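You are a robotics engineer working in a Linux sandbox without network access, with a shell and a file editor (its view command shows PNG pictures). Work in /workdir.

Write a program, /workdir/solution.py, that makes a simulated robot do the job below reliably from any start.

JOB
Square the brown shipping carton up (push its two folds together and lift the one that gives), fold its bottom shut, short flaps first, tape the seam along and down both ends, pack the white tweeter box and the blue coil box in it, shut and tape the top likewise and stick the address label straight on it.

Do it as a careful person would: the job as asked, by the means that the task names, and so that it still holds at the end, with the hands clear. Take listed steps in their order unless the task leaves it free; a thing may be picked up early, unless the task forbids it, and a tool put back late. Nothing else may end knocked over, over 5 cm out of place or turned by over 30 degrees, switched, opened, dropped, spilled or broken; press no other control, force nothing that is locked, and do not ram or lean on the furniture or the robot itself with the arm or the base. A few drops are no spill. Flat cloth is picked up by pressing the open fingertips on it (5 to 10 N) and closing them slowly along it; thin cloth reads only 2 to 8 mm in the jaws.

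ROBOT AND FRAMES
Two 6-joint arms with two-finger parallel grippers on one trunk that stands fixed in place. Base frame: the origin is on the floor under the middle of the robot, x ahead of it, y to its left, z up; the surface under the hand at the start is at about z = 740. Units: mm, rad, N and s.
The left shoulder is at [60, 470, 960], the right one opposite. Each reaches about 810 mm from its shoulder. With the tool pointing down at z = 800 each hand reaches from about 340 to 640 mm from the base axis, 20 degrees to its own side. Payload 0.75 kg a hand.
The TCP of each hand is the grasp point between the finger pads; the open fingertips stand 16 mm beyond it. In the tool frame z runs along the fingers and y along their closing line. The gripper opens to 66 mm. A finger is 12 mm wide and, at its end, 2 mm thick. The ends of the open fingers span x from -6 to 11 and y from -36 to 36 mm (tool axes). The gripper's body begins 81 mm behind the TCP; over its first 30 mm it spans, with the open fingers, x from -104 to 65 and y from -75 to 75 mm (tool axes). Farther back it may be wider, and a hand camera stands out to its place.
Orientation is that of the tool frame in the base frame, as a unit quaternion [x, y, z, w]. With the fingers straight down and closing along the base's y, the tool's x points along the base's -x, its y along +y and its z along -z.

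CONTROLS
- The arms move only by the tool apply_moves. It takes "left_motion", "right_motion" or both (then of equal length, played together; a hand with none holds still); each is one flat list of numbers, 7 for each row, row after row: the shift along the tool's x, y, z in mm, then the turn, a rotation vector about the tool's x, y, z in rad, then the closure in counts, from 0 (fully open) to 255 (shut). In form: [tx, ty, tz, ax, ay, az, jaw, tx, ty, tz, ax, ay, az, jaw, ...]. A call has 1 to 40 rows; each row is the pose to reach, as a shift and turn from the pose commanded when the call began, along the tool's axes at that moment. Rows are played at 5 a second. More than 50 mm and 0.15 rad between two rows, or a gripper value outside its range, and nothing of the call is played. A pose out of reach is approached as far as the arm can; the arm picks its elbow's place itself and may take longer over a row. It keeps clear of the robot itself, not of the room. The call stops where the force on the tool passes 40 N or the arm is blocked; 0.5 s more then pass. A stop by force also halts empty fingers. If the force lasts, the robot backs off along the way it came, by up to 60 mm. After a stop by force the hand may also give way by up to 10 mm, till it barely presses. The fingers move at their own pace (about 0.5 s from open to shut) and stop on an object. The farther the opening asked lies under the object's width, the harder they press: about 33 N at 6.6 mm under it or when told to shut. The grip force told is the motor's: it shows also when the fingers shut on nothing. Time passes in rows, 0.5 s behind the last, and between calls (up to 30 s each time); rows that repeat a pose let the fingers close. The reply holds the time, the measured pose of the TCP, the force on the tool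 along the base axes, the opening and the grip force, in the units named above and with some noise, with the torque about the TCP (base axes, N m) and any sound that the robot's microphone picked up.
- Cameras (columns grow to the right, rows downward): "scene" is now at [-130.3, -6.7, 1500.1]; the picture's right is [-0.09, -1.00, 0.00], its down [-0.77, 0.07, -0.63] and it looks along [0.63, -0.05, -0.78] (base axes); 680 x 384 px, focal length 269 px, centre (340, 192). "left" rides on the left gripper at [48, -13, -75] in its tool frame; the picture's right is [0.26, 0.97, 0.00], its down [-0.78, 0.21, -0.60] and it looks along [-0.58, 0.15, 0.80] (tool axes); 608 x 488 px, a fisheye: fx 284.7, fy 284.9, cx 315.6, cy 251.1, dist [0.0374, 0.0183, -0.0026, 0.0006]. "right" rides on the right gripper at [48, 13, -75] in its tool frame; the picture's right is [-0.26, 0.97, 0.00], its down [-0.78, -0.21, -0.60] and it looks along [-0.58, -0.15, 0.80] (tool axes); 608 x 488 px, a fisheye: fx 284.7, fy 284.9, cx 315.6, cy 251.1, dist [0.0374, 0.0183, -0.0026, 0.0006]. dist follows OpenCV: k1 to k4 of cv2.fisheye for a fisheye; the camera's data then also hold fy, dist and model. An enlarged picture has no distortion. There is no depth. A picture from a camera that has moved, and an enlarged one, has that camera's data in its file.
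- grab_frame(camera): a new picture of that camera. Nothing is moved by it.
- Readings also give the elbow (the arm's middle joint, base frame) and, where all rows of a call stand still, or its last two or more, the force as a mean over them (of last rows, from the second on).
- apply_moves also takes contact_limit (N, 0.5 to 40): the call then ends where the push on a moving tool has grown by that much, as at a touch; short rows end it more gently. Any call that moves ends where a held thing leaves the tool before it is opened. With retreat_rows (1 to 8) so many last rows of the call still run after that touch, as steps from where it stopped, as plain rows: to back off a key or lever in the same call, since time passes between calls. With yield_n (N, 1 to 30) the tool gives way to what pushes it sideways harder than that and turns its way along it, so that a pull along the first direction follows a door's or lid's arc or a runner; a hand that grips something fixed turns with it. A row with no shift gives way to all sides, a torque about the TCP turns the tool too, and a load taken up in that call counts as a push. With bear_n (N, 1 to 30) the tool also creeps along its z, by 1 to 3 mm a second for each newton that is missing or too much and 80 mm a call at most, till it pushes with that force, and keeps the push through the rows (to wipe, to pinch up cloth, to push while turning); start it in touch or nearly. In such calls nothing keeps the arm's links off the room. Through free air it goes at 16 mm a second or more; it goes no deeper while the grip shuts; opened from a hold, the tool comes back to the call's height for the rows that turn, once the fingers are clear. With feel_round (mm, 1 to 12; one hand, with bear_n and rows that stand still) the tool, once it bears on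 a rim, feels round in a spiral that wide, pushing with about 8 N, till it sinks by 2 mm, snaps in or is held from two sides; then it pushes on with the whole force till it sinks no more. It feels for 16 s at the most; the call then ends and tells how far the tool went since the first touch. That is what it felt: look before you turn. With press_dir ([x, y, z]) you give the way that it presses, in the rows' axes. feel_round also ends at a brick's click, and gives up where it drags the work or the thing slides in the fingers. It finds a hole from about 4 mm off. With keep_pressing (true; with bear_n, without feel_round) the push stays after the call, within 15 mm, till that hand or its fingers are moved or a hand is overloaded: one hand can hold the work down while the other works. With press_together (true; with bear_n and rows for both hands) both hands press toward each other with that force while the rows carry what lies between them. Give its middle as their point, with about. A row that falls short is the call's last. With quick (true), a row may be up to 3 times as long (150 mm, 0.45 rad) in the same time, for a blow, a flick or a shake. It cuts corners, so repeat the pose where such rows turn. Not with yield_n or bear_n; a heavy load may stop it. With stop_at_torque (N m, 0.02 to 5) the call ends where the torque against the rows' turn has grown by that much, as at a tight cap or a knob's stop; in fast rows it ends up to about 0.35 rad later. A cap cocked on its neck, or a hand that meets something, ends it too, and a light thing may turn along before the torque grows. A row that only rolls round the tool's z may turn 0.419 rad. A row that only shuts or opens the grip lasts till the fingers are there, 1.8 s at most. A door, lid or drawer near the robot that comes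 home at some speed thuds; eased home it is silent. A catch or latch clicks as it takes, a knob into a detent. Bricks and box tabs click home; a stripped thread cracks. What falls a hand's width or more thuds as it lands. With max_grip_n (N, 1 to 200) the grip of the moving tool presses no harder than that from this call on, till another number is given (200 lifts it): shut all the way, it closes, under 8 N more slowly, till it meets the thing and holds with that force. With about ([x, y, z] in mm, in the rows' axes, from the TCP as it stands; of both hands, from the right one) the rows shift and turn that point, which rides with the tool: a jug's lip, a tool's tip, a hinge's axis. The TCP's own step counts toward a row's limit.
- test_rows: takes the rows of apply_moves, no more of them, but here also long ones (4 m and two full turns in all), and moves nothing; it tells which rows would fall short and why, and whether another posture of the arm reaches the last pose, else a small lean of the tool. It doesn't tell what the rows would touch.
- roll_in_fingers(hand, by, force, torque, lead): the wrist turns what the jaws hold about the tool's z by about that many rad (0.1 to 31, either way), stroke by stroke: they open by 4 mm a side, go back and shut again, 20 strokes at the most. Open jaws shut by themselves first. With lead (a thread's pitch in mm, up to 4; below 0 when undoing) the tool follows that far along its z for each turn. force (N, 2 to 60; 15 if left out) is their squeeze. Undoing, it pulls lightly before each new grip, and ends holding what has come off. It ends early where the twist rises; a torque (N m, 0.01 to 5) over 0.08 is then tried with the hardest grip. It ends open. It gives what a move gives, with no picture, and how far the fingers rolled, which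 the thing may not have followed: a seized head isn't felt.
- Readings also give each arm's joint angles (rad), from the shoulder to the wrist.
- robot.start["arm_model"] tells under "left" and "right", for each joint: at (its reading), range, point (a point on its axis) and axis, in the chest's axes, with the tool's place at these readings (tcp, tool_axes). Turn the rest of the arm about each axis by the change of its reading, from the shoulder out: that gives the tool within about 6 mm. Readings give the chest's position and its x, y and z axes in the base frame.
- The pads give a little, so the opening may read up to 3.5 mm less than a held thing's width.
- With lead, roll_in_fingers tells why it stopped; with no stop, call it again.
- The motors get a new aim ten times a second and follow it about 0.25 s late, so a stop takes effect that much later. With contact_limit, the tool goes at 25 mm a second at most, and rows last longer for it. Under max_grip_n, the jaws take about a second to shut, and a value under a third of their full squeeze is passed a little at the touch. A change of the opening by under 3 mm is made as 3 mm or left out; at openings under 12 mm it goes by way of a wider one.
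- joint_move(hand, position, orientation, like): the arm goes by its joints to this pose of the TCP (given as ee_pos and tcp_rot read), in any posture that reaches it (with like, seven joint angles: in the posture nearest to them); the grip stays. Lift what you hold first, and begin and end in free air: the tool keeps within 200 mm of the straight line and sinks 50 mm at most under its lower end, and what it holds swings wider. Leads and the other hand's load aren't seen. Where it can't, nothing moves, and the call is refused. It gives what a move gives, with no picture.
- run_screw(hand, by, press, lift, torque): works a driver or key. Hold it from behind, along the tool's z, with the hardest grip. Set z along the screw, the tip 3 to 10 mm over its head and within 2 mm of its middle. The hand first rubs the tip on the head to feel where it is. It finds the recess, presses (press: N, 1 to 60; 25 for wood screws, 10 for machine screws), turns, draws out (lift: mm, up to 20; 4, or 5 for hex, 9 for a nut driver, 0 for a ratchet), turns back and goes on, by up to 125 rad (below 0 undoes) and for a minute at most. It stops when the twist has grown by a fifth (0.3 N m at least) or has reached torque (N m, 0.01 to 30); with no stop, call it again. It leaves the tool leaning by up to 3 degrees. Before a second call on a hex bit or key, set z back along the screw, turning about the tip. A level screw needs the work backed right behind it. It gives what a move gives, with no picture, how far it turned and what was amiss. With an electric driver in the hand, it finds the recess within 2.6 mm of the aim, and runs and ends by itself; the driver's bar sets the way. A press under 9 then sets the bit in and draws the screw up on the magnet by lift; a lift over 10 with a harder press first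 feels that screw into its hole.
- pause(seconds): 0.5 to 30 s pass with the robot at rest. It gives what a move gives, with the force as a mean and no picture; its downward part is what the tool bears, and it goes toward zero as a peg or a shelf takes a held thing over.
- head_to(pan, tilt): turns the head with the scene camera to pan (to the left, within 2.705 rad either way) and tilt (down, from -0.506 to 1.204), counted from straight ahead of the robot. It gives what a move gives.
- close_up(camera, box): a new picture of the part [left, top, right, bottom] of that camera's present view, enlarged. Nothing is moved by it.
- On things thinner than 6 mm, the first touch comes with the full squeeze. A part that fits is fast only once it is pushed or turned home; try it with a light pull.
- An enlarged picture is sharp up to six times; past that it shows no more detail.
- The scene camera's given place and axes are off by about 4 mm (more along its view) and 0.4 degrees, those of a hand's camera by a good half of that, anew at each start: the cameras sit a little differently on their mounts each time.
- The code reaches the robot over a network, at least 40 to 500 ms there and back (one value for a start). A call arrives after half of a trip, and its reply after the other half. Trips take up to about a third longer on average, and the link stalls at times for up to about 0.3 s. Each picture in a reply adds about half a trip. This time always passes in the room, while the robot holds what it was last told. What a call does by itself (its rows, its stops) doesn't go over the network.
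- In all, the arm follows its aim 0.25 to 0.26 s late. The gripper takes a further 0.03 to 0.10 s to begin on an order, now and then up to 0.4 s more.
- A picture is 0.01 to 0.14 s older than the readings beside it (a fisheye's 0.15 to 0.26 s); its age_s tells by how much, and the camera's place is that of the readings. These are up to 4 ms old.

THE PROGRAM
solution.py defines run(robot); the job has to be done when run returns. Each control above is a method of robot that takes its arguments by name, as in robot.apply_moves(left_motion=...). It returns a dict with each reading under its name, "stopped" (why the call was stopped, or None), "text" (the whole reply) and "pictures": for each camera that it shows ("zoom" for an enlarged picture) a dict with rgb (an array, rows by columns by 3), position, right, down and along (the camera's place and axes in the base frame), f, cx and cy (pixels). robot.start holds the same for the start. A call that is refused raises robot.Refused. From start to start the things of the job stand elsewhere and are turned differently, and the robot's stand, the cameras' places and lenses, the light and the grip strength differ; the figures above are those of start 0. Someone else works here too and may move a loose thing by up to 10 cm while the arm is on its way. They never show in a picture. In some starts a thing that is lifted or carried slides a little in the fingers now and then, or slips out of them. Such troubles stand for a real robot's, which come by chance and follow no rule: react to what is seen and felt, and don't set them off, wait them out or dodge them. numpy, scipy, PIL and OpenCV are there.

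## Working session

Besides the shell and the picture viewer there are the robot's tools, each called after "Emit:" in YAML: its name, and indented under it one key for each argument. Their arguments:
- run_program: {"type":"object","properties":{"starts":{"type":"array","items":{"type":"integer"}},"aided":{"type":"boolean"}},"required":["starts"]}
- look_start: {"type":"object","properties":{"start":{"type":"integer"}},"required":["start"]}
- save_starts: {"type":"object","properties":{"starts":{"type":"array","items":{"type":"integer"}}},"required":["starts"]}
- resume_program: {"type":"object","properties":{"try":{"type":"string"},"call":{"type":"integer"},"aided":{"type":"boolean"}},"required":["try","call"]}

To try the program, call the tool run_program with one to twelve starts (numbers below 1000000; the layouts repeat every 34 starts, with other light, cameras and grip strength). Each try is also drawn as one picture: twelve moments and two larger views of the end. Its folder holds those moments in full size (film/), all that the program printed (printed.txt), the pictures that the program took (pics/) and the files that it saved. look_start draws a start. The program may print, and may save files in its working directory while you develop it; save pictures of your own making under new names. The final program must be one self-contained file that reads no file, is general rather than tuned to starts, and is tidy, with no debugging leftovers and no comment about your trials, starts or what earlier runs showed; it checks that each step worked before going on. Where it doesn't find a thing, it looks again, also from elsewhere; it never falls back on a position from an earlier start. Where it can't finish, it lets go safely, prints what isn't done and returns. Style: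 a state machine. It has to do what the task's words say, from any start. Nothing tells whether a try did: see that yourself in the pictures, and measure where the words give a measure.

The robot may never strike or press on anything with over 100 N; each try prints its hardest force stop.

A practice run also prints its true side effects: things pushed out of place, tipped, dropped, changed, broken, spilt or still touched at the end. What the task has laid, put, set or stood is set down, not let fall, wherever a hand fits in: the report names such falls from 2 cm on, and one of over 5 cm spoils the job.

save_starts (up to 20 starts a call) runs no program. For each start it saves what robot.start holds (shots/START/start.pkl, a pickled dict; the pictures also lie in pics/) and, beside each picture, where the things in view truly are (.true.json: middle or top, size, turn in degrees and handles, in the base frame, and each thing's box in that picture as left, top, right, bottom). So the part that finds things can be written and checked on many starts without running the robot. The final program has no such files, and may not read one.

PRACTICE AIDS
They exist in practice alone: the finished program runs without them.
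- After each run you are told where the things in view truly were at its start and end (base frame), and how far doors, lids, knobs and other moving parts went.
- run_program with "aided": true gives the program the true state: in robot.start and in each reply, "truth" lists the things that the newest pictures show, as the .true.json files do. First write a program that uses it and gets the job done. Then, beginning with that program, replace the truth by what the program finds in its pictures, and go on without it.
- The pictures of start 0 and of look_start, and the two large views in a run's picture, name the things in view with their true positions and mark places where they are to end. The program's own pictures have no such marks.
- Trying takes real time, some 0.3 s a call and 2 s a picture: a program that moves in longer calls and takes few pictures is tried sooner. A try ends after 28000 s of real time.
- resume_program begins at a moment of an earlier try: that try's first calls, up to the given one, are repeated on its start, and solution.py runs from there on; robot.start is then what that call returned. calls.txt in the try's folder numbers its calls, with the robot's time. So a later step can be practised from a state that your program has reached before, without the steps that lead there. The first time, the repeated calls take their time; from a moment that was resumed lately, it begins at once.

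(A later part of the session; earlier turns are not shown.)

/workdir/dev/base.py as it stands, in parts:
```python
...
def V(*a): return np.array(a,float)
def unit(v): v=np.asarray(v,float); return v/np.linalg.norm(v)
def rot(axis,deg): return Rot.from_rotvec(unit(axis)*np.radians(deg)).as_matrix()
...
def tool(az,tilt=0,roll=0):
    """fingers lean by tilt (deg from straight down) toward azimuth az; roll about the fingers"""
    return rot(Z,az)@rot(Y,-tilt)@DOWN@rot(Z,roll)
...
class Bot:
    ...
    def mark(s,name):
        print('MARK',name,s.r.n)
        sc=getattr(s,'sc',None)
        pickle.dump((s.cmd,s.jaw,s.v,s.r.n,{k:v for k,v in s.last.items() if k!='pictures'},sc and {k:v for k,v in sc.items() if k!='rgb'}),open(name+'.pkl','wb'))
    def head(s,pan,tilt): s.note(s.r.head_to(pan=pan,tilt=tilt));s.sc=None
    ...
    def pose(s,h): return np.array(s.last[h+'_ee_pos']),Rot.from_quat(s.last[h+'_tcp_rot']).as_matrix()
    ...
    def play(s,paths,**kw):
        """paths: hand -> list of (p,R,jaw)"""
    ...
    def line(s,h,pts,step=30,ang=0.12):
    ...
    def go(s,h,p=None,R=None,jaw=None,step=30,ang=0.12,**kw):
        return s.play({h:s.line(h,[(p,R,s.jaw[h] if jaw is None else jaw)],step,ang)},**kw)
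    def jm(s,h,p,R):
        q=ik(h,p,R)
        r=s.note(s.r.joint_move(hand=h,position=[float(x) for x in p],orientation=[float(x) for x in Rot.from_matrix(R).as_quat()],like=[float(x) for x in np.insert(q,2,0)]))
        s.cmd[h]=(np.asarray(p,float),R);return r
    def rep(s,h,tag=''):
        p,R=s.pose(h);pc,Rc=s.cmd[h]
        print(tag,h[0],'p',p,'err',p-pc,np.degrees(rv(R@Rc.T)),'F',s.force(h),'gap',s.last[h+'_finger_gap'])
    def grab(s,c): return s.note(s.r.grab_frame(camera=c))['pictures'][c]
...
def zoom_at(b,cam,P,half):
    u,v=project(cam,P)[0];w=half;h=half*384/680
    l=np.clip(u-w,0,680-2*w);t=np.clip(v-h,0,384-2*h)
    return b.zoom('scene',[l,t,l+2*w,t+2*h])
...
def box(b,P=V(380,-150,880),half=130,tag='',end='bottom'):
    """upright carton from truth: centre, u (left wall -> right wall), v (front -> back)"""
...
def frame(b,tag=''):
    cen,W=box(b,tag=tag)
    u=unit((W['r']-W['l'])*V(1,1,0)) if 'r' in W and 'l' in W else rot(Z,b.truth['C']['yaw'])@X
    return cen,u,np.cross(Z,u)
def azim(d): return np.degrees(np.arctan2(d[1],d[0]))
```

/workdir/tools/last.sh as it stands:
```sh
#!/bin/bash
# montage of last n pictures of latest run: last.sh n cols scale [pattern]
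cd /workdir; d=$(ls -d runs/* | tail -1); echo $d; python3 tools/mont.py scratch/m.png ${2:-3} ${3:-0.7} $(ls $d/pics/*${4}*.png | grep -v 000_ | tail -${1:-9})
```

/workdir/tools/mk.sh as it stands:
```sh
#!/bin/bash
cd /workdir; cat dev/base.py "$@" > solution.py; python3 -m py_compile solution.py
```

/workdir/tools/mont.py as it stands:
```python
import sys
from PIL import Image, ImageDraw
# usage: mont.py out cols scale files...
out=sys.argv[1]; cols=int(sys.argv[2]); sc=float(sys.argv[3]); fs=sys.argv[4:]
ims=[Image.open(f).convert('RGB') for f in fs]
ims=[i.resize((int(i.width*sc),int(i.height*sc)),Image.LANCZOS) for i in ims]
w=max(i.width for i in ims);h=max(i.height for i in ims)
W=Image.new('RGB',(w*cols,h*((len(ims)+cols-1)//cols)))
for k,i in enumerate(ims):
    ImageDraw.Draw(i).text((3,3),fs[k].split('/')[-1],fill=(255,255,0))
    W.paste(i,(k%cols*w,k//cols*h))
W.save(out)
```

Emit:
resume_program:
  try: "028_start27"
  call: 94
  aided: true

```text
start 27: the program ran to its end; ended at 422 s after 36 calls; force stops 2, the hardest at 40 N; side effects: none; picture: runs/029_start27/film.png
truly, at the start (base frame, mm): brown shipping carton middle [383.0, -249.0, 742.0], turned -73.0 degrees; white tweeter box middle [339.0, 22.0, 769.0], turned 93.0 degrees; brown shipping carton inside top [340.0, -262.0, 818.0], turned -73.0 degrees; blue coil box middle [330.0, 111.0, 765.0], turned 97.0 degrees; address label middle [507.0, 14.0, 815.0], turned -123.0 degrees; orange parts tray middle [335.0, 66.0, 746.0], turned 95.0 degrees; label feeder middle [529.0, -1.0, 777.0], turned -123.0 degrees; brown shipping carton back wall middle [427.0, -392.0, 751.0], turned to 178.0 degrees (shut 90.0, open 0.0); brown shipping carton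 back top flap middle [512.0, -365.0, 751.0], turned to 0.0 degrees (shut 90.0, open 0.0); brown shipping carton back bottom flap middle [343.0, -418.0, 751.0], turned to 0.0 degrees (shut 90.0, open 0.0); brown shipping carton left top flap middle [453.0, -190.0, 748.0], turned to 0.0 degrees (shut 90.0, open 0.0); brown shipping carton left wall middle [372.0, -215.0, 748.0], turned to 2.0 degrees (shut 90.0, open 0.0); brown shipping carton front top flap middle [467.0, -222.0, 742.0], turned to 0.0 degrees (shut 90.0, open 0.0); brown shipping carton front bottom flap middle [298.0, -275.0, 742.0], turned to 0.0 degrees (shut 90.0, open 0.0); red tape gun middle [460.0, -595.0, 769.0], turned 10.0 degrees; brown shipping carton left bottom flap middle [291.0, -241.0, 748.0], turned to 0.0 degrees (shut 90.0, open 0.0)
truly, at the end (base frame, mm): brown shipping carton middle [377.0, -201.0, 866.0], turned -86.0 degrees; white tweeter box middle [335.0, 41.0, 769.0], turned 77.0 degrees; brown shipping carton inside top [453.0, -197.0, 911.0], turned -86.0 degrees; blue coil box middle [330.0, 111.0, 765.0], turned 97.0 degrees; address label middle [507.0, 14.0, 815.0], turned -123.0 degrees; brown shipping carton front bottom flap middle [377.0, -201.0, 955.0], turned to 0.8 degrees (shut 90.0, open 0.0); brown shipping carton right bottom flap middle [459.0, -273.0, 924.0], turned to 74.2 degrees (shut 90.0, open 0.0); brown shipping carton left bottom flap middle [448.0, -125.0, 919.0], turned to 81.7 degrees (shut 90.0, open 0.0); brown shipping carton back bottom flap middle [534.0, -195.0, 955.0], turned to -5.1 degrees (shut 90.0, open 0.0); brown shipping carton right wall middle [461.0, -310.0, 866.0], turned to 88.5 degrees (shut 90.0, open 0.0); brown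 shipping carton left wall middle [447.0, -87.0, 866.0], turned to 88.5 degrees (shut 90.0, open 0.0); brown shipping carton back wall middle [530.0, -195.0, 866.0], turned to 91.5 degrees (shut 90.0, open 0.0); orange parts tray middle [335.0, 67.0, 746.0], turned 95.0 degrees; brown shipping carton front top flap middle [376.0, -201.0, 778.0], turned to -1.2 degrees (shut 90.0, open 0.0); brown shipping carton right top flap middle [460.0, -310.0, 782.0], turned to -0.0 degrees (shut 90.0, open 0.0); brown shipping carton left top flap middle [447.0, -87.0, 782.0], turned to 0.0 degrees (shut 90.0, open 0.0)
truly, parts that move: brown shipping carton back wall turns from 90 (shut) to 0 (open) degrees: 178 at the start, 91 to 178 on the way, 91.5 at the end; brown shipping carton back top flap turns from 90 (shut) to 0 (open) degrees: 0 at the start, 0 to 3.8 on the way, 2.3 at the end; brown shipping carton back bottom flap turns from 90 (shut) to 0 (open) degrees: 0 at the start, -5.1 to 0 on the way, -5.1 at the end; brown shipping carton left top flap turns from 90 (shut) to 0 (open) degrees: 0 at the start, 0 to 0 on the way, 0 at the end; brown shipping carton left wall turns from 90 (shut) to 0 (open) degrees: 2 at the start, 2 to 89 on the way, 88.5 at the end; brown shipping carton front top flap turns from 90 (shut) to 0 (open) degrees: 0 at the start, -2.2 to 3.8 on the way, -1.2 at the end; brown shipping carton front bottom flap turns from 90 (shut) to 0 (open) degrees: 0 at the start, -0.7 to 13.4 on the way, 0.8 at the end; brown shipping carton left bottom flap turns from 90 (shut) to 0 (open) degrees: 0 at the start, -0.6 to 135.1 on the way, 81.7 at the end
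BOX  [ 374.5 -216.5  866. ] yaw -93.0 tilt 90 th [87.4] bb=-4 lb=82 rb=74 
 r p [ 451.  -222.9 1021.9] err [ 0.9 -2.   0.1] [ 0.2  0.5 -0.6] F [2.6 2.2 5.7] gap 0.0
BOX  [ 374.5 -216.5  866. ] yaw -93.0 tilt 90 th [87.4] bb=-5 lb=82 rb=74 
BOX  [ 374.5 -216.5  866. ] yaw -93.0 tilt 90 th [87.4] bb=-5 lb=82 rb=74 
BOX  [ 367.  -216.5  870.5] yaw -93.0 tilt 87 th [87.4] bb=-5 lb=82 rb=74 
BOX  [ 359. -210.  866.] yaw -87.0 tilt 90 th [87.3] bb=-5 lb=82 rb=74 
BOX  [ 359. -210.  866.] yaw -87.0 tilt 90 th [87.3] bb=-5 lb=82 rb=74 
 r p [ 396.2 -218.1  933. ] err [ 0.5 -0.4 -0.3] [-0.   0.4 -0.1] F [3.5 2.2 5.7] gap 0.0
BOX  [ 359. -210.  866.] yaw -87.0 tilt 90 th [87.3] bb=-5 lb=82 rb=74 
BOX  [ 359. -210.  866.] yaw -87.0 tilt 90 th [87.3] bb=-5 lb=82 rb=74 
MARK l1 112
BOX  [ 359. -210.  866.] yaw -87.0 tilt 90 th [87.3] bb=-5 lb=82 rb=74 
 r p [ 280.4 -214.1 1025.3] err [0.1 0.1 0.7] [-0.1  0.3 -0.2] F [3.  1.9 6.2] gap 0.0
BOX  [ 360. -210.  866.] yaw -87.0 tilt 90 th [87.3] bb=-5 lb=82 rb=74 
BOX  [ 355.5 -208.   866. ] yaw -87.0 tilt 90 th [89.0] bb=-5 fb=13 ft=4 lb=82 rb=74 
STOP stopped in row 3 (right hand): the force on the tool passed its limit at 40 N (the reading
BOX  [ 363.  -207.5  866. ] yaw -87.0 tilt 90 th [88.8] bb=-5 fb=12 lb=82 rb=74 
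STOP stopped in row 7 (right hand): the force on the tool passed its limit at 40 N (the reading
BOX  [ 378.5 -206.5  866. ] yaw -87.0 tilt 90 th [88.9] bb=-5 fb=10 ft=-2 lb=82 rb=74 
BOX  [ 453.5 -198.   866. ] yaw -86.0 tilt 90 th [88.5] bb=-5 bt=2 lb=82 rb=74 
 r p [ 342.8 -211.2  938.7] err [ 5.  -0.1  5.4] [ 0.4 -0.4 -0.1] F [3.6 1.7 6.7] gap 0.0
BOX  [ 453.5 -198.   866. ] yaw -86.0 tilt 90 th [88.5] bb=-5 bt=2 lb=82 rb=74 
BOX  [ 453.5 -198.   866. ] yaw -86.0 tilt 90 th [88.5] bb=-5 lb=82 rb=74 
MARK l2 130
```

```bash
cd /workdir
cat > dev/e18.py <<'E'
def run(robot):
    b=Bot(robot,'028_start27/s2');L,R='left','right'
    def wait(t):
        for k in range(t//30): b.r.pause(seconds=30)
    def short(sg,roll,t):
        c,u,v=frame(b);n=-sg*u;H=V(*c[:2],913.5)-n*110
        R0=tool(azim(-n),45,roll);side=-R0[:,0]
        R1=rot(np.cross(side,Z),15)@tool(azim(-n),0,roll)
        def P(a,z,Rr): return (H+n*a+Z*(z+4)+side*22-Rr[:,2]*16,Rr,255)
        b.play({R:b.line(R,[P(38,110,R1),P(38,20,R1)])})
        b.play({R:b.line(R,[P(36,0,R1),P(30,-32,R1)],step=6)});box(b)
        b.rep(R);wait(t)
        b.play({R:b.line(R,[P(38,10,R1),P(38,110,R1)],step=15)});box(b)
    short(1,-90,150)
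    short(-1,90,90);b.mark('s3')
    c,u,v=frame(b);n=-v;H=V(*c[:2],917.5)-n*76
    g=40;jaw=255*(1-g/66)
    def P(a,z,t):
        Rr=tool(azim(-n),t,90);s=np.sign(Rr[:,1]@-n)
        return (H+n*a+Z*(z+2)-Rr@V(0,s*g/2,16),Rr,jaw)
    b.play({R:b.line(R,[P(-24,120,25),P(-24,56,25)],step=15)});b.rep(R)
    for seq in ([P(-4,56,25)],[P(14,50,20)],[P(30,42,15)],[P(44,28,8)],[P(52,12,0)],[P(54,-3,0)]):
        b.play({R:b.line(R,seq,step=6)});box(b)
    b.rep(R);b.v=dict(c=c,u=u,v=v);b.mark('l1')
E
tools/mk.sh dev/e18.py
```

```text
(no output)
```

Emit:
resume_program:
  try: "028_start27"
  call: 94
  aided: true

```text
start 27: the program ran to its end; ended at 539 s after 34 calls; force stops 0; side effects: none; picture: runs/030_start27/film.png
truly, at the start (base frame, mm): brown shipping carton middle [383.0, -249.0, 742.0], turned -73.0 degrees; white tweeter box middle [339.0, 22.0, 769.0], turned 93.0 degrees; brown shipping carton inside top [340.0, -262.0, 818.0], turned -73.0 degrees; blue coil box middle [330.0, 111.0, 765.0], turned 97.0 degrees; address label middle [507.0, 14.0, 815.0], turned -123.0 degrees; orange parts tray middle [335.0, 66.0, 746.0], turned 95.0 degrees; label feeder middle [529.0, -1.0, 777.0], turned -123.0 degrees; brown shipping carton back wall middle [427.0, -392.0, 751.0], turned to 178.0 degrees (shut 90.0, open 0.0); brown shipping carton back top flap middle [512.0, -365.0, 751.0], turned to 0.0 degrees (shut 90.0, open 0.0); brown shipping carton back bottom flap middle [343.0, -418.0, 751.0], turned to 0.0 degrees (shut 90.0, open 0.0); brown shipping carton left top flap middle [453.0, -190.0, 748.0], turned to 0.0 degrees (shut 90.0, open 0.0); brown shipping carton left wall middle [372.0, -215.0, 748.0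], turned to 2.0 degrees (shut 90.0, open 0.0); brown shipping carton front top flap middle [467.0, -222.0, 742.0], turned to 0.0 degrees (shut 90.0, open 0.0); brown shipping carton front bottom flap middle [298.0, -275.0, 742.0], turned to 0.0 degrees (shut 90.0, open 0.0); red tape gun middle [460.0, -595.0, 769.0], turned 10.0 degrees; brown shipping carton left bottom flap middle [291.0, -241.0, 748.0], turned to 0.0 degrees (shut 90.0, open 0.0)
truly, at the end (base frame, mm): brown shipping carton middle [239.0, -199.0, 866.0], turned -92.0 degrees; white tweeter box middle [335.0, 41.0, 769.0], turned 77.0 degrees; brown shipping carton inside top [316.0, -202.0, 911.0], turned -92.0 degrees; blue coil box middle [330.0, 111.0, 765.0], turned 97.0 degrees; address label middle [507.0, 14.0, 815.0], turned -123.0 degrees; brown shipping carton back bottom flap middle [394.0, -211.0, 955.0], turned to -3.3 degrees (shut 90.0, open 0.0); brown shipping carton back wall middle [392.0, -211.0, 866.0], turned to 92.6 degrees (shut 90.0, open 0.0); brown shipping carton left bottom flap middle [317.0, -131.0, 918.0], turned to 83.1 degrees (shut 90.0, open 0.0); brown shipping carton right bottom flap middle [314.0, -279.0, 920.0], turned to 79.6 degrees (shut 90.0, open 0.0); brown shipping carton left wall middle [320.0, -93.0, 866.0], turned to 87.4 degrees (shut 90.0, open 0.0); brown shipping carton front bottom flap middle [239.0, -199.0, 955.0], turned to -0.7 degrees (shut 90.0, open 0.0); brown shipping carton right wall middle [311.0, -317.0, 866.0], turned to 87.4 degrees (shut 90.0, open 0.0); brown shipping carton back top flap middle [392.0, -211.0, 778.0], turned to 0.2 degrees (shut 90.0, open 0.0); brown shipping carton left top flap middle [320.0,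 -93.0, 782.0], turned to -0.0 degrees (shut 90.0, open 0.0); brown shipping carton right top flap middle [311.0, -317.0, 782.0], turned to 0.0 degrees (shut 90.0, open 0.0); brown shipping carton front top flap middle [240.0, -199.0, 778.0], turned to 1.5 degrees (shut 90.0, open 0.0)
truly, parts that move: brown shipping carton back wall turns from 90 (shut) to 0 (open) degrees: 178 at the start, 92.6 to 178 on the way, 92.6 at the end; brown shipping carton back top flap turns from 90 (shut) to 0 (open) degrees: 0 at the start, 0 to 0.9 on the way, 0.2 at the end; brown shipping carton back bottom flap turns from 90 (shut) to 0 (open) degrees: 0 at the start, -4.2 to 0 on the way, -3.3 at the end; brown shipping carton left top flap turns from 90 (shut) to 0 (open) degrees: 0 at the start, 0 to 0 on the way, -0 at the end; brown shipping carton left wall turns from 90 (shut) to 0 (open) degrees: 2 at the start, 2 to 87.4 on the way, 87.4 at the end; brown shipping carton front top flap turns from 90 (shut) to 0 (open) degrees: 0 at the start, 0 to 1.5 on the way, 1.5 at the end; brown shipping carton front bottom flap turns from 90 (shut) to 0 (open) degrees: 0 at the start, -0.7 to 0 on the way, -0.7 at the end; brown shipping carton left bottom flap turns from 90 (shut) to 0 (open) degrees: 0 at the start, 0 to 137.3 on the way, 83.1 at the end
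BOX  [ 374.5 -216.5  866. ] yaw -93.0 tilt 90 th [87.4] bb=-4 lb=82 rb=74 
BOX  [ 374.5 -216.5  866. ] yaw -93.0 tilt 90 th [87.4] bb=-4 lb=82 rb=127 
 r p [ 388.  -295.8  904.1] err [0.3 1.6 3.1] [ 0.3 -0.1  0.3] F [ 2.1  3.3 10.6] gap 0.0
BOX  [ 371.5 -225.5  866. ] yaw -94.0 tilt 90 th [87.4] bb=-4 lb=82 rb=80 
BOX  [ 371.5 -225.5  866. ] yaw -94.0 tilt 90 th [87.4] bb=-4 lb=82 rb=80 
BOX  [ 372. -222.  869.] yaw -94.0 tilt 90 th [87.4] bb=-4 lb=136 rb=80 
 r p [ 396.6 -148.   903.5] err [ 1.9 -1.1  2.5] [ 0.1  0.2 -0.1] F [4.  1.6 9.4] gap 0.0
BOX  [ 373.5 -205.   866. ] yaw -94.0 tilt 90 th [87.4] bb=-4 lb=83 rb=80 
MARK s3 114
BOX  [ 373.5 -205.   866. ] yaw -94.0 tilt 90 th [87.4] bb=-4 lb=83 rb=80 
 r p [ 446.8 -209.6  981.4] err [-1.7  0.1 -0.1] [-0.1  0.4 -0. ] F [2.1 3.1 7.4] gap 40.0
BOX  [ 359.5 -204.   866. ] yaw -93.0 tilt 90 th [87.4] bb=-4 lb=83 rb=80 
BOX  [ 343.5 -205.   866. ] yaw -92.0 tilt 90 th [87.4] bb=-4 lb=83 rb=80 
BOX  [ 329.  -204.5  866. ] yaw -92.0 tilt 90 th [87.4] bb=-3 lb=83 rb=80 
BOX  [ 316.5 -205.   866. ] yaw -92.0 tilt 90 th [87.4] bb=-3 lb=83 rb=80 
BOX  [ 315.5 -205.   866. ] yaw -92.0 tilt 90 th [87.4] bb=-3 lb=83 rb=80 
BOX  [ 315.5 -205.   866. ] yaw -92.0 tilt 90 th [87.4] bb=-3 lb=83 rb=80 
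 r p [ 375.9 -206.3  932.7] err [ 0.4 -1.2  0.2] [-0.2  0.   0.3] F [3.4 2.  6.4] gap 40.0
MARK l1 128
```

```bash
cd /workdir
cat > dev/e19.py <<'E'
def run(robot):
    b=Bot(robot,'030_start27/s3');L,R='left','right'
    def crimp(sg,roll,fs):
        c,u,v=frame(b);n=-sg*u;H=V(*c[:2],913.5)-n*110
        R0=tool(azim(-n),0,roll);side=-R0[:,0]
        R1=rot(np.cross(side,Z),15)@R0
        def P(a,z,j=0): return (H+n*a+Z*(z+2)+side*22-R1[:,2]*16,R1,j)
        b.play({R:b.line(R,[P(15,110),P(15,20)])})
        for f in fs:
            b.play({R:b.line(R,[P(15,-30)],step=8)});box(b)
            r=b.play({R:[P(12,-30,255)]*8},max_grip_n=f);box(b,tag=f);b.rep(R);print(r['right_grasp_force'])
            b.play({R:b.line(R,[P(12,-30),P(12,-30),P(15,20)],step=15)});box(b)
        b.go(R,P(15,110)[0])
    crimp(-1,90,(10,18))
    crimp(1,-90,(33,));b.mark('s4')
E
tools/mk.sh dev/e19.py
```

```text
(no output)
```

Emit:
resume_program:
  try: "030_start27"
  call: 114
  aided: true

```text
start 27: the program ran to its end; ended at 556 s after 24 calls; force stops 0; side effects: none; picture: runs/031_start27/film.png
truly, at the start (base frame, mm): brown shipping carton middle [383.0, -249.0, 742.0], turned -73.0 degrees; white tweeter box middle [339.0, 22.0, 769.0], turned 93.0 degrees; brown shipping carton inside top [340.0, -262.0, 818.0], turned -73.0 degrees; blue coil box middle [330.0, 111.0, 765.0], turned 97.0 degrees; address label middle [507.0, 14.0, 815.0], turned -123.0 degrees; orange parts tray middle [335.0, 66.0, 746.0], turned 95.0 degrees; label feeder middle [529.0, -1.0, 777.0], turned -123.0 degrees; brown shipping carton back wall middle [427.0, -392.0, 751.0], turned to 178.0 degrees (shut 90.0, open 0.0); brown shipping carton back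 top flap middle [512.0, -365.0, 751.0], turned to 0.0 degrees (shut 90.0, open 0.0); brown shipping carton back bottom flap middle [343.0, -418.0, 751.0], turned to 0.0 degrees (shut 90.0, open 0.0); brown shipping carton left top flap middle [453.0, -190.0, 748.0], turned to 0.0 degrees (shut 90.0, open 0.0); brown shipping carton left wall middle [372.0, -215.0, 748.0], turned to 2.0 degrees (shut 90.0, open 0.0); brown shipping carton front top flap middle [467.0, -222.0, 742.0], turned to 0.0 degrees (shut 90.0, open 0.0); brown shipping carton front bottom flap middle [298.0, -275.0, 742.0], turned to 0.0 degrees (shut 90.0, open 0.0); red tape gun middle [460.0, -595.0, 769.0], turned 10.0 degrees; brown shipping carton left bottom flap middle [291.0, -241.0, 748.0], turned to 0.0 degrees (shut 90.0, open 0.0)
truly, at the end (base frame, mm): brown shipping carton middle [293.0, -197.0, 866.0], turned -92.0 degrees; white tweeter box middle [335.0, 41.0, 769.0], turned 77.0 degrees; brown shipping carton inside top [370.0, -199.0, 911.0], turned -92.0 degrees; blue coil box middle [330.0, 111.0, 765.0], turned 97.0 degrees; address label middle [507.0, 14.0, 815.0], turned -123.0 degrees; brown shipping carton right bottom flap middle [368.0, -273.0, 908.0], turned to 97.9 degrees (shut 90.0, open 0.0); brown shipping carton back bottom flap middle [449.0, -202.0, 955.0], turned to -4.2 degrees (shut 90.0, open 0.0); brown shipping carton front bottom flap middle [292.0, -197.0, 955.0], turned to -0.7 degrees (shut 90.0, open 0.0); brown shipping carton right wall middle [367.0, -311.0, 866.0], turned to 89.7 degrees (shut 90.0, open 0.0); brown shipping carton back wall middle [446.0, -201.0, 866.0], turned to 90.3 degrees (shut 90.0, open 0.0); brown shipping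 carton left bottom flap middle [372.0, -125.0, 913.0], turned to 90.1 degrees (shut 90.0, open 0.0); brown shipping carton left wall middle [373.0, -87.0, 866.0], turned to 89.7 degrees (shut 90.0, open 0.0); brown shipping carton right top flap middle [367.0, -311.0, 782.0], turned to 0.0 degrees (shut 90.0, open 0.0); orange parts tray middle [335.0, 67.0, 746.0], turned 95.0 degrees; brown shipping carton left top flap middle [373.0, -87.0, 782.0], turned to -0.0 degrees (shut 90.0, open 0.0); brown shipping carton back top flap middle [446.0, -201.0, 778.0], turned to 0.7 degrees (shut 90.0, open 0.0)
truly, parts that move: brown shipping carton back wall turns from 90 (shut) to 0 (open) degrees: 178 at the start, 90.2 to 178 on the way, 90.3 at the end; brown shipping carton back top flap turns from 90 (shut) to 0 (open) degrees: 0 at the start, 0 to 0.9 on the way, 0.7 at the end; brown shipping carton back bottom flap turns from 90 (shut) to 0 (open) degrees: 0 at the start, -4.2 to 0 on the way, -4.2 at the end; brown shipping carton left top flap turns from 90 (shut) to 0 (open) degrees: 0 at the start, 0 to 0 on the way, -0 at the end; brown shipping carton left wall turns from 90 (shut) to 0 (open) degrees: 2 at the start, 2 to 89.8 on the way, 89.7 at the end; brown shipping carton front top flap turns from 90 (shut) to 0 (open) degrees: 0 at the start, 0 to 1.3 on the way, 1 at the end; brown shipping carton front bottom flap turns from 90 (shut) to 0 (open) degrees: 0 at the start, -0.7 to 0 on the way, -0.7 at the end; brown shipping carton left bottom flap turns from 90 (shut) to 0 (open) degrees: 0 at the start, 0 to 154.4 on the way, 90.1 at the end
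BOX  [ 373.5 -205.   866. ] yaw -94.0 tilt 90 th [87.4] bb=-4 lb=83 rb=80 
BOX  [ 373.5 -205.   866. ] yaw -94.0 tilt 90 th [87.4] bb=-4 lb=125 rb=80 
BOX 10 [ 374.5 -198.   866. ] yaw -93.0 tilt 90 th [87.2] bb=-4 lb=134 rb=80 
 r p [ 397.2 -111.4  898.1] err [-0.3 -3.1 -2.9] [-0.4  0.3 -0.2] F [-6.7 -9.2  1.9] gap 39.1
2.4
BOX  [ 374.5 -200.5  866. ] yaw -93.0 tilt 90 th [87.4] bb=-4 lb=96 rb=80 
BOX  [ 374.5 -200.   866. ] yaw -93.0 tilt 90 th [87.4] bb=-4 lb=122 rb=80 
BOX 18 [ 375.5 -206.5  866. ] yaw -92.0 tilt 90 th [87.2] bb=-4 lb=154 rb=80 
 r p [ 396.1 -110.1  898.3] err [-1.4 -1.8 -2.7] [-0.4  0.4 -0.2] F [-4.8 -4.9  2.8] gap 22.3
4.3
BOX  [ 375.5 -205.5  866. ] yaw -92.0 tilt 90 th [87.3] bb=-4 lb=104 rb=80 
BOX  [ 375.5 -205.5  866. ] yaw -92.0 tilt 90 th [87.3] bb=-4 lb=104 rb=80 
BOX  [ 376.  -205.5  866. ] yaw -92.0 tilt 90 th [87.4] bb=-4 lb=90 rb=118 
BOX 33 [ 372.5 -189.   866. ] yaw -90.0 tilt 90 th [89.8] bb=-4 lb=90 rb=172 
 r p [ 391.4 -303.5  901.4] err [1.1 0.5 0.4] [ 0.   0.2 -0.2] F [6.2 3.2 7.6] gap 6.1
33.2
BOX  [ 369.5 -199.   866. ] yaw -92.0 tilt 90 th [89.7] bb=-4 lb=90 rb=98 
MARK s4 138
```

```bash
cd /workdir
cat > dev/e20.py <<'E'
def run(robot):
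    b=Bot(robot,'031_start27/s4');L,R='left','right'
    c,u,v=frame(b);n=-v;H=V(*c[:2],917.5)-n*76
    g=40;jaw=255*(1-g/66)
    def P(a,z,t):
        Rr=tool(azim(-n),t,90);s=np.sign(Rr[:,1]@-n)
        return (H+n*a+Z*(z+2)-Rr@V(0,s*g/2,16),Rr,jaw)
    b.play({R:b.line(R,[P(-28,120,25),P(-28,58,25)],step=15)},max_grip_n=200);b.rep(R)
    for seq in ([P(-8,54,25)],[P(10,48,20)],[P(28,40,15)],[P(42,28,8)],[P(52,12,0)],[P(54,-3,0)]):
        b.play({R:b.line(R,seq,step=6)});box(b)
    b.rep(R);b.v=dict(c=c,u=u,v=v);b.mark('l1')
E
tools/mk.sh dev/e20.py
```

```text
(no output)
```

Emit:
resume_program:
  try: "031_start27"
  call: 138
  aided: true

```text
start 27: the program ran to its end; ended at 570 s after 14 calls; force stops 0; side effects: none; picture: runs/032_start27/film.png
truly, at the start (base frame, mm): brown shipping carton middle [383.0, -249.0, 742.0], turned -73.0 degrees; white tweeter box middle [339.0, 22.0, 769.0], turned 93.0 degrees; brown shipping carton inside top [340.0, -262.0, 818.0], turned -73.0 degrees; blue coil box middle [330.0, 111.0, 765.0], turned 97.0 degrees; address label middle [507.0, 14.0, 815.0], turned -123.0 degrees; orange parts tray middle [335.0, 66.0, 746.0], turned 95.0 degrees; label feeder middle [529.0, -1.0, 777.0], turned -123.0 degrees; brown shipping carton back wall middle [427.0, -392.0, 751.0], turned to 178.0 degrees (shut 90.0, open 0.0); brown shipping carton back top flap middle [512.0, -365.0, 751.0], turned to 0.0 degrees (shut 90.0, open 0.0); brown shipping carton back bottom flap middle [343.0, -418.0, 751.0], turned to 0.0 degrees (shut 90.0, open 0.0); brown shipping carton left top flap middle [453.0, -190.0, 748.0], turned to 0.0 degrees (shut 90.0, open 0.0); brown shipping carton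 left wall middle [372.0, -215.0, 748.0], turned to 2.0 degrees (shut 90.0, open 0.0); brown shipping carton front top flap middle [467.0, -222.0, 742.0], turned to 0.0 degrees (shut 90.0, open 0.0); brown shipping carton front bottom flap middle [298.0, -275.0, 742.0], turned to 0.0 degrees (shut 90.0, open 0.0); red tape gun middle [460.0, -595.0, 769.0], turned 10.0 degrees; brown shipping carton left bottom flap middle [291.0, -241.0, 748.0], turned to 0.0 degrees (shut 90.0, open 0.0)
truly, at the end (base frame, mm): brown shipping carton middle [235.0, -196.0, 866.0], turned -90.0 degrees; white tweeter box middle [335.0, 41.0, 769.0], turned 77.0 degrees; brown shipping carton inside top [312.0, -196.0, 911.0], turned -90.0 degrees; blue coil box middle [330.0, 111.0, 765.0], turned 97.0 degrees; address label middle [507.0, 14.0, 815.0], turned -123.0 degrees; brown shipping carton back bottom flap middle [391.0, -203.0, 955.0], turned to -3.3 degrees (shut 90.0, open 0.0); brown shipping carton back wall middle [388.0, -203.0, 866.0], turned to 92.6 degrees (shut 90.0, open 0.0); brown shipping carton left bottom flap middle [310.0, -126.0, 913.0], turned to 90.0 degrees (shut 90.0, open 0.0); brown shipping carton right bottom flap middle [313.0, -274.0, 908.0], turned to 97.6 degrees (shut 90.0, open 0.0); brown shipping carton left wall middle [312.0, -88.0, 866.0], turned to 87.4 degrees (shut 90.0, open 0.0); brown shipping carton front bottom flap middle [234.0, -196.0, 955.0], turned to -0.7 degrees (shut 90.0, open 0.0); brown shipping carton right wall middle [311.0, -312.0, 866.0], turned to 87.4 degrees (shut 90.0, open 0.0); brown shipping carton back top flap middle [388.0, -203.0, 778.0], turned to 0.3 degrees (shut 90.0, open 0.0); brown shipping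 carton left top flap middle [312.0, -88.0, 782.0], turned to -0.0 degrees (shut 90.0, open 0.0); brown shipping carton right top flap middle [311.0, -312.0, 782.0], turned to 0.0 degrees (shut 90.0, open 0.0); brown shipping carton front top flap middle [236.0, -196.0, 778.0], turned to 1.5 degrees (shut 90.0, open 0.0)
truly, parts that move: brown shipping carton back wall turns from 90 (shut) to 0 (open) degrees: 178 at the start, 90.2 to 178 on the way, 92.6 at the end; brown shipping carton back top flap turns from 90 (shut) to 0 (open) degrees: 0 at the start, 0 to 0.7 on the way, 0.3 at the end; brown shipping carton back bottom flap turns from 90 (shut) to 0 (open) degrees: 0 at the start, -4.2 to 0 on the way, -3.3 at the end; brown shipping carton left top flap turns from 90 (shut) to 0 (open) degrees: 0 at the start, 0 to 0 on the way, -0 at the end; brown shipping carton left wall turns from 90 (shut) to 0 (open) degrees: 2 at the start, 2 to 89.8 on the way, 87.4 at the end; brown shipping carton front top flap turns from 90 (shut) to 0 (open) degrees: 0 at the start, 0 to 1.5 on the way, 1.5 at the end; brown shipping carton front bottom flap turns from 90 (shut) to 0 (open) degrees: 0 at the start, -0.7 to 0 on the way, -0.7 at the end; brown shipping carton left bottom flap turns from 90 (shut) to 0 (open) degrees: 0 at the start, 0 to 154.4 on the way, 90 at the end
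BOX  [ 369.5 -199.   866. ] yaw -92.0 tilt 90 th [89.7] bb=-4 lb=90 rb=98 
 r p [ 448.7 -201.7  983.5] err [ 0.1 -0.6 -0. ] [ 0.1  0.3 -0.2] F [3.  2.  7.1] gap 40.0
BOX  [ 359.5 -199.   866. ] yaw -89.0 tilt 90 th [87.4] bb=-4 lb=90 rb=98 
BOX  [ 343.5 -198.5  866. ] yaw -90.0 tilt 90 th [87.4] bb=-3 lb=90 rb=98 
BOX  [ 328.  -198.5  866. ] yaw -90.0 tilt 90 th [87.4] bb=-3 lb=90 rb=98 
BOX  [ 315.  -199.5  866.5] yaw -90.0 tilt 90 th [87.4] bb=-3 lb=90 rb=98 
BOX  [ 311.5 -199.5  866. ] yaw -90.0 tilt 90 th [87.4] bb=-3 lb=90 rb=98 
BOX  [ 311.5 -199.5  866. ] yaw -90.0 tilt 90 th [87.4] bb=-3 lb=90 rb=98 
 r p [ 372.1 -199.7  932.7] err [ 0.6 -0.6  0.2] [-0.2  0.2 -0.2] F [3.6 3.6 6.9] gap 40.0
MARK l1 152
```

```bash
cd /workdir
cat > dev/e21.py <<'E'
def run(robot):
    b=Bot(robot,'031_start27/s4');L,R='left','right'
    c,u,v=frame(b);C=V(*c[:2],917.5)
    RL=tool(azim(u),40,0);RR=tool(azim(-u),30,180)
    def PL(a,z,uu=-50,j=255): return (C+u*uu-v*(76-a)+Z*(z+2)-RL[:,2]*16,RL,j)
    def PR(a,z,uu=-45): return (C+u*uu+v*(76-a)+Z*(z+2)-RR[:,2]*16,RR,255)
    def both(seq,step=6): b.play({L:b.line(L,[PL(*s) for s in seq],step=step),R:b.line(R,[PR(*s) for s in seq],step=step)})
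    b.jm(L,PL(-30,150,-100)[0],RL)
    b.play({R:b.line(R,[PR(-30,130)])},max_grip_n=200)
    both([(-30,100),(-30,58)],15);b.rep(L);b.rep(R);box(b)
    for s in ((-8,58),(12,56),(29,50),(42,38),(50,20),(52,6),(52,-4)):
        both([s]);box(b)
    b.rep(L);b.rep(R)
    b.go(R,PR(52,-3,30)[0],step=10);box(b)
    b.play({L:b.line(L,[PL(52,5),PL(64,6,-58,128),PL(76,6,-65,0),PL(76,6,-65,0),PL(76,-6,-65,0)],step=6)});box(b);b.rep(L)
    b.go(R,PR(52,100,60)[0],step=15);box(b);b.rep(L)
    b.v=dict(c=c,u=u,v=v);b.mark('held')
E
tools/mk.sh dev/e21.py
```

```text
(no output)
```

Emit:
resume_program:
  try: "031_start27"
  call: 138
  aided: true

```text
start 27: the program ran to its end; ended at 583 s after 25 calls; force stops 0; side effects: ship carton back bottom is still touched; ship carton front bottom is still touched; picture: runs/033_start27/film.png
truly, at the start (base frame, mm): brown shipping carton middle [383.0, -249.0, 742.0], turned -73.0 degrees; white tweeter box middle [339.0, 22.0, 769.0], turned 93.0 degrees; brown shipping carton inside top [340.0, -262.0, 818.0], turned -73.0 degrees; blue coil box middle [330.0, 111.0, 765.0], turned 97.0 degrees; address label middle [507.0, 14.0, 815.0], turned -123.0 degrees; orange parts tray middle [335.0, 66.0, 746.0], turned 95.0 degrees; label feeder middle [529.0, -1.0, 777.0], turned -123.0 degrees; brown shipping carton back wall middle [427.0, -392.0, 751.0], turned to 178.0 degrees (shut 90.0, open 0.0); brown shipping carton back top flap middle [512.0, -365.0, 751.0], turned to 0.0 degrees (shut 90.0, open 0.0); brown shipping carton back bottom flap middle [343.0, -418.0, 751.0], turned to 0.0 degrees (shut 90.0, open 0.0); brown shipping carton left top flap middle [453.0, -190.0, 748.0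], turned to 0.0 degrees (shut 90.0, open 0.0); brown shipping carton left wall middle [372.0, -215.0, 748.0], turned to 2.0 degrees (shut 90.0, open 0.0); brown shipping carton front top flap middle [467.0, -222.0, 742.0], turned to 0.0 degrees (shut 90.0, open 0.0); brown shipping carton front bottom flap middle [298.0, -275.0, 742.0], turned to 0.0 degrees (shut 90.0, open 0.0); red tape gun middle [460.0, -595.0, 769.0], turned 10.0 degrees; brown shipping carton left bottom flap middle [291.0, -241.0, 748.0], turned to 0.0 degrees (shut 90.0, open 0.0)
truly, at the end (base frame, mm): brown shipping carton middle [283.0, -197.0, 866.0], turned -104.0 degrees; white tweeter box middle [335.0, 41.0, 769.0], turned 77.0 degrees; brown shipping carton inside top [357.0, -216.0, 911.0], turned -104.0 degrees; blue coil box middle [330.0, 111.0, 765.0], turned 97.0 degrees; address label middle [507.0, 14.0, 815.0], turned -123.0 degrees; brown shipping carton left bottom flap middle [373.0, -147.0, 911.0], turned to 92.6 degrees (shut 90.0, open 0.0); brown shipping carton left wall middle [384.0, -111.0, 866.0], turned to 87.4 degrees (shut 90.0, open 0.0); brown shipping carton front bottom flap middle [320.0, -206.0, 917.0], turned to 90.4 degrees (shut 90.0, open 0.0); brown shipping carton back bottom flap middle [393.0, -232.0, 917.0], turned to 89.9 degrees (shut 90.0, open 0.0); brown shipping carton right bottom flap middle [339.0, -291.0, 908.0], turned to 97.8 degrees (shut 90.0, open 0.0); brown shipping carton back wall middle [430.0, -241.0, 866.0], turned to 92.6 degrees (shut 90.0, open 0.0); brown shipping carton left top flap middle [384.0, -111.0, 781.0], turned to -0.0 degrees (shut 90.0, open 0.0); brown shipping carton right wall middle [328.0, -328.0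, 866.0], turned to 87.4 degrees (shut 90.0, open 0.0); brown shipping carton front top flap middle [280.0, -196.0, 778.0], turned to -3.6 degrees (shut 90.0, open 0.0); brown shipping carton back top flap middle [428.0, -241.0, 778.0], turned to 2.2 degrees (shut 90.0, open 0.0); brown shipping carton right top flap middle [328.0, -327.0, 782.0], turned to 0.0 degrees (shut 90.0, open 0.0)
truly, parts that move: brown shipping carton back wall turns from 90 (shut) to 0 (open) degrees: 178 at the start, 87.6 to 178 on the way, 92.6 at the end; brown shipping carton back top flap turns from 90 (shut) to 0 (open) degrees: 0 at the start, -0.2 to 2.2 on the way, 2.2 at the end; brown shipping carton back bottom flap turns from 90 (shut) to 0 (open) degrees: 0 at the start, -4.2 to 90.5 on the way, 89.9 at the end; brown shipping carton left top flap turns from 90 (shut) to 0 (open) degrees: 0 at the start, 0 to 0 on the way, -0 at the end; brown shipping carton left wall turns from 90 (shut) to 0 (open) degrees: 2 at the start, 2 to 92.4 on the way, 87.4 at the end; brown shipping carton front top flap turns from 90 (shut) to 0 (open) degrees: 0 at the start, -3.6 to 1.6 on the way, -3.6 at the end; brown shipping carton front bottom flap turns from 90 (shut) to 0 (open) degrees: 0 at the start, -0.7 to 90.4 on the way, 90.4 at the end; brown shipping carton left bottom flap turns from 90 (shut) to 0 (open) degrees: 0 at the start, 0 to 92.6 on the way, 92.6 at the end
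BOX  [ 369.5 -199.   866. ] yaw -92.0 tilt 90 th [89.7] bb=-4 lb=90 rb=98 
 l p [ 266.5 -135.6  985.6] err [ 1.3  0.3 -4.2] [ 0.7 -0.1 -0. ] F [ 2.7 -5.   7. ] gap 0.0
 r p [ 476.3 -164.8  989.8] err [-0.2  0.1 -1.6] [-0.5  0.2  0.2] F [2.7 2.4 7.1] gap 0.0
BOX  [ 369.5 -199.   866. ] yaw -92.0 tilt 90 th [89.7] bb=-4 lb=90 rb=98 
BOX  [ 363. -199.  866.] yaw -95.0 tilt 90 th [92.4] bb=6 fb=6 lb=90 rb=98 
BOX  [ 363.5 -201.5  866. ] yaw -97.0 tilt 90 th [92.4] bb=20 fb=15 lb=90 rb=98 
BOX  [ 357. -204.  866.] yaw -100.0 tilt 90 th [92.4] bb=26 fb=26 lb=90 rb=98 
BOX  [ 356.5 -205.   866. ] yaw -99.0 tilt 90 th [92.4] bb=44 fb=45 lb=90 rb=98 
BOX  [ 356. -205.  866.] yaw -99.0 tilt 90 th [92.4] bb=70 fb=67 ft=2 lb=90 rb=98 
BOX  [ 356. -205.  866.] yaw -99.0 tilt 90 th [92.4] bb=83 fb=84 ft=2 lb=90 rb=98 
BOX  [ 358. -205.  866.] yaw -99.0 tilt 90 th [92.4] bb=90 fb=90 lb=90 rb=98 
 l p [ 331.9 -146.3  940.2] err [-15.2  -8.2  12.4] [-1.1  0.2 -1.1] F [-1.7 -6.8 13.9] gap 0.0
 r p [ 403.5 -167.8  936.1] err [ 9.  -5.1  6.7] [ 0.1 -1.3 -1. ] F [ 8.4 -2.8 13.2] gap 0.0
BOX  [ 355.5 -217.5  866. ] yaw -104.0 tilt 90 th [87.4] bb=90 fb=90 ft=-2 lb=93 rb=98 
BOX  [ 356.  -218.5  866. ] yaw -104.0 tilt 90 th [87.4] bb=90 bt=2 fb=90 ft=-3 lb=93 rb=98 
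 l p [ 361.3 -131.4  940.3] err [-10.2  -7.7  14.5] [-1.5  0.9  0.4] F [  5.8 -14.8  17.9] gap 66.0
BOX  [ 356.5 -219.   866. ] yaw -104.0 tilt 90 th [87.4] bb=90 bt=2 fb=90 ft=-4 lb=93 rb=98 
 l p [ 362.5 -131.8  940.5] err [-9.  -8.1 14.7] [-1.7  0.9  0.4] F [ 1.  -7.  14.5] gap 66.0
MARK held 163
```

```bash
cd /workdir
cat >> dev/base.py <<'E'
def gunframe(b,h='right',P=None):
    """true gun pose: roller centre and axes (y from the closing line)"""
    c=getattr(b,'sc',None)
    if c is None: c=b.sc=b.grab('scene')
    b.truth={};p,Rr=b.pose(h);zoom_at(b,c,p-Z*80 if P is None else P,150);g=b.truth['red tape gun']
    cen=np.array(g['centre']);d=unit(cen-np.array(g['handles'][0]));y=Rr[:,1]
    z=unit(np.cross(d,y));y=np.cross(z,d);G=np.stack([d,y,z],1)@rot(Z,-np.degrees(np.arctan2(17,93)))
    return cen-G@V(-141.5,50.5,0),G
E
cat > dev/e22.py <<'E'
def run(robot):
    b=Bot(robot,'033_start27/held');L,R='left','right'
    b.head(-0.55,0.75);b.sc=b.grab('scene');g=b.truth['red tape gun'];print(g)
    yaw=g['yaw'];x=rot(Z,yaw)@X;h=np.array(g['handles'][0])
    Rg=tool(yaw,0,0)
    b.go(R,V(*b.cmd[R][0][:2],1100))
    b.jm(R,h+Z*250,Rg)
    b.play({R:b.line(R,[(h+Z*60,Rg,0),(h+Z*3,Rg,0)],step=20)});b.rep(R)
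    b.play({R:[(h+Z*3,Rg,255)]*5});b.rep(R)
    o=h+x*235
    b.play({R:b.line(R,[(o-x*235*np.cos(a)+Z*235*np.sin(a),Rg) for a in np.radians([15,30,45,55,62])]+[(o-x*110+Z*320,Rg)],step=15)});b.rep(R)
    O,G=gunframe(b);p,Rr=b.pose(R);print(O,G.round(2),Rr.T@(O-p),(Rr.T@G).round(2))
    b.mark('gun')
E
tools/mk.sh dev/e22.py
```

```text
(no output)
```

Emit:
resume_program:
  try: "033_start27"
  call: 163
  aided: true

```text
start 27: the program crashed; ended at 585 s after 2 calls; force stops 0; side effects: ship carton back bottom is still touched; ship carton front bottom is still touched; picture: runs/034_start27/film.png
truly, at the start (base frame, mm): brown shipping carton middle [383.0, -249.0, 742.0], turned -73.0 degrees; white tweeter box middle [339.0, 22.0, 769.0], turned 93.0 degrees; brown shipping carton inside top [340.0, -262.0, 818.0], turned -73.0 degrees; blue coil box middle [330.0, 111.0, 765.0], turned 97.0 degrees; address label middle [507.0, 14.0, 815.0], turned -123.0 degrees; orange parts tray middle [335.0, 66.0, 746.0], turned 95.0 degrees; label feeder middle [529.0, -1.0, 777.0], turned -123.0 degrees; brown shipping carton back wall middle [427.0, -392.0, 751.0], turned to 178.0 degrees (shut 90.0, open 0.0); brown shipping carton back top flap middle [512.0, -365.0, 751.0], turned to 0.0 degrees (shut 90.0, open 0.0); brown shipping carton back bottom flap middle [343.0, -418.0, 751.0], turned to 0.0 degrees (shut 90.0, open 0.0); brown shipping carton left top flap middle [453.0, -190.0, 748.0], turned to 0.0 degrees (shut 90.0, open 0.0); brown shipping carton left wall middle [372.0, -215.0, 748.0], turned to 2.0 degrees (shut 90.0, open 0.0); brown shipping carton front top flap middle [467.0, -222.0, 742.0], turned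 to 0.0 degrees (shut 90.0, open 0.0); brown shipping carton front bottom flap middle [298.0, -275.0, 742.0], turned to 0.0 degrees (shut 90.0, open 0.0); red tape gun middle [460.0, -595.0, 769.0], turned 10.0 degrees; brown shipping carton left bottom flap middle [291.0, -241.0, 748.0], turned to 0.0 degrees (shut 90.0, open 0.0)
truly, at the end (base frame, mm): brown shipping carton middle [283.0, -197.0, 866.0], turned -104.0 degrees; white tweeter box middle [335.0, 41.0, 769.0], turned 77.0 degrees; brown shipping carton inside top [357.0, -216.0, 911.0], turned -104.0 degrees; blue coil box middle [330.0, 111.0, 765.0], turned 97.0 degrees; address label middle [507.0, 14.0, 815.0], turned -123.0 degrees; brown shipping carton left bottom flap middle [373.0, -147.0, 911.0], turned to 92.6 degrees (shut 90.0, open 0.0); brown shipping carton left wall middle [384.0, -111.0, 866.0], turned to 87.4 degrees (shut 90.0, open 0.0); brown shipping carton front bottom flap middle [320.0, -206.0, 917.0], turned to 90.4 degrees (shut 90.0, open 0.0); brown shipping carton back bottom flap middle [393.0, -232.0, 917.0], turned to 89.9 degrees (shut 90.0, open 0.0); brown shipping carton right bottom flap middle [339.0, -291.0, 908.0], turned to 97.8 degrees (shut 90.0, open 0.0); brown shipping carton back wall middle [430.0, -241.0, 866.0], turned to 92.6 degrees (shut 90.0, open 0.0); brown shipping carton left top flap middle [384.0, -111.0, 781.0], turned to -0.0 degrees (shut 90.0, open 0.0); brown shipping carton right wall middle [328.0, -328.0, 866.0], turned to 87.4 degrees (shut 90.0, open 0.0); brown shipping carton front top flap middle [280.0, -196.0, 778.0], turned to -3.6 degrees (shut 90.0, open 0.0); brown shipping carton back top flap middle [428.0, -241.0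, 778.0], turned to 2.2 degrees (shut 90.0, open 0.0); brown shipping carton right top flap middle [328.0, -327.0, 782.0], turned to 0.0 degrees (shut 90.0, open 0.0)
truly, parts that move: brown shipping carton back wall turns from 90 (shut) to 0 (open) degrees: 178 at the start, 87.6 to 178 on the way, 92.6 at the end; brown shipping carton back top flap turns from 90 (shut) to 0 (open) degrees: 0 at the start, -0.2 to 2.2 on the way, 2.2 at the end; brown shipping carton back bottom flap turns from 90 (shut) to 0 (open) degrees: 0 at the start, -4.2 to 90.5 on the way, 89.9 at the end; brown shipping carton left top flap turns from 90 (shut) to 0 (open) degrees: 0 at the start, 0 to 0 on the way, -0 at the end; brown shipping carton left wall turns from 90 (shut) to 0 (open) degrees: 2 at the start, 2 to 92.4 on the way, 87.4 at the end; brown shipping carton front top flap turns from 90 (shut) to 0 (open) degrees: 0 at the start, -3.6 to 1.6 on the way, -3.6 at the end; brown shipping carton front bottom flap turns from 90 (shut) to 0 (open) degrees: 0 at the start, -0.7 to 90.4 on the way, 90.4 at the end; brown shipping carton left bottom flap turns from 90 (shut) to 0 (open) degrees: 0 at the start, 0 to 92.6 on the way, 92.6 at the end
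Traceback (most recent call last):
  File "solution.py", line 190, in run
    b.head(-0.55,0.75);b.sc=b.grab('scene');g=b.truth['red tape gun'];print(g)
                                              ~~~~~~~^^^^^^^^^^^^^^^^
KeyError: 'red tape gun'
```

```bash
cd /workdir && tools/last.sh 2 2 1
```

```text
runs/034_start27
```

View /workdir/scratch/m.png

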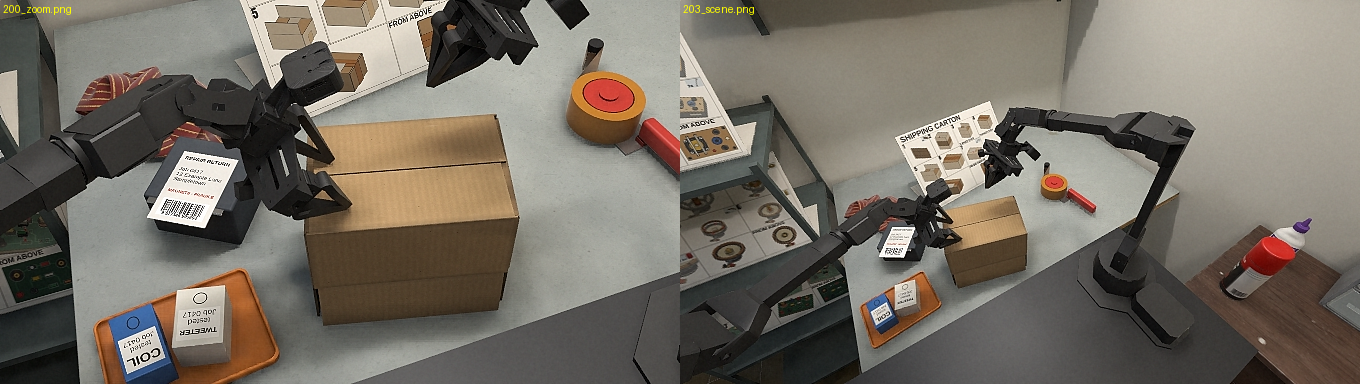

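```bash
cd /workdir && sed -i "s/b.sc=b.grab('scene');g=b.truth/b.sc=b.grab('scene');print(list(b.truth));zoom_at(b,b.sc,V(450,-600,770),120);print(list(b.truth));g=b.truth/" dev/e22.py && tools/mk.sh dev/e22.py
```

```text
(no output)
```

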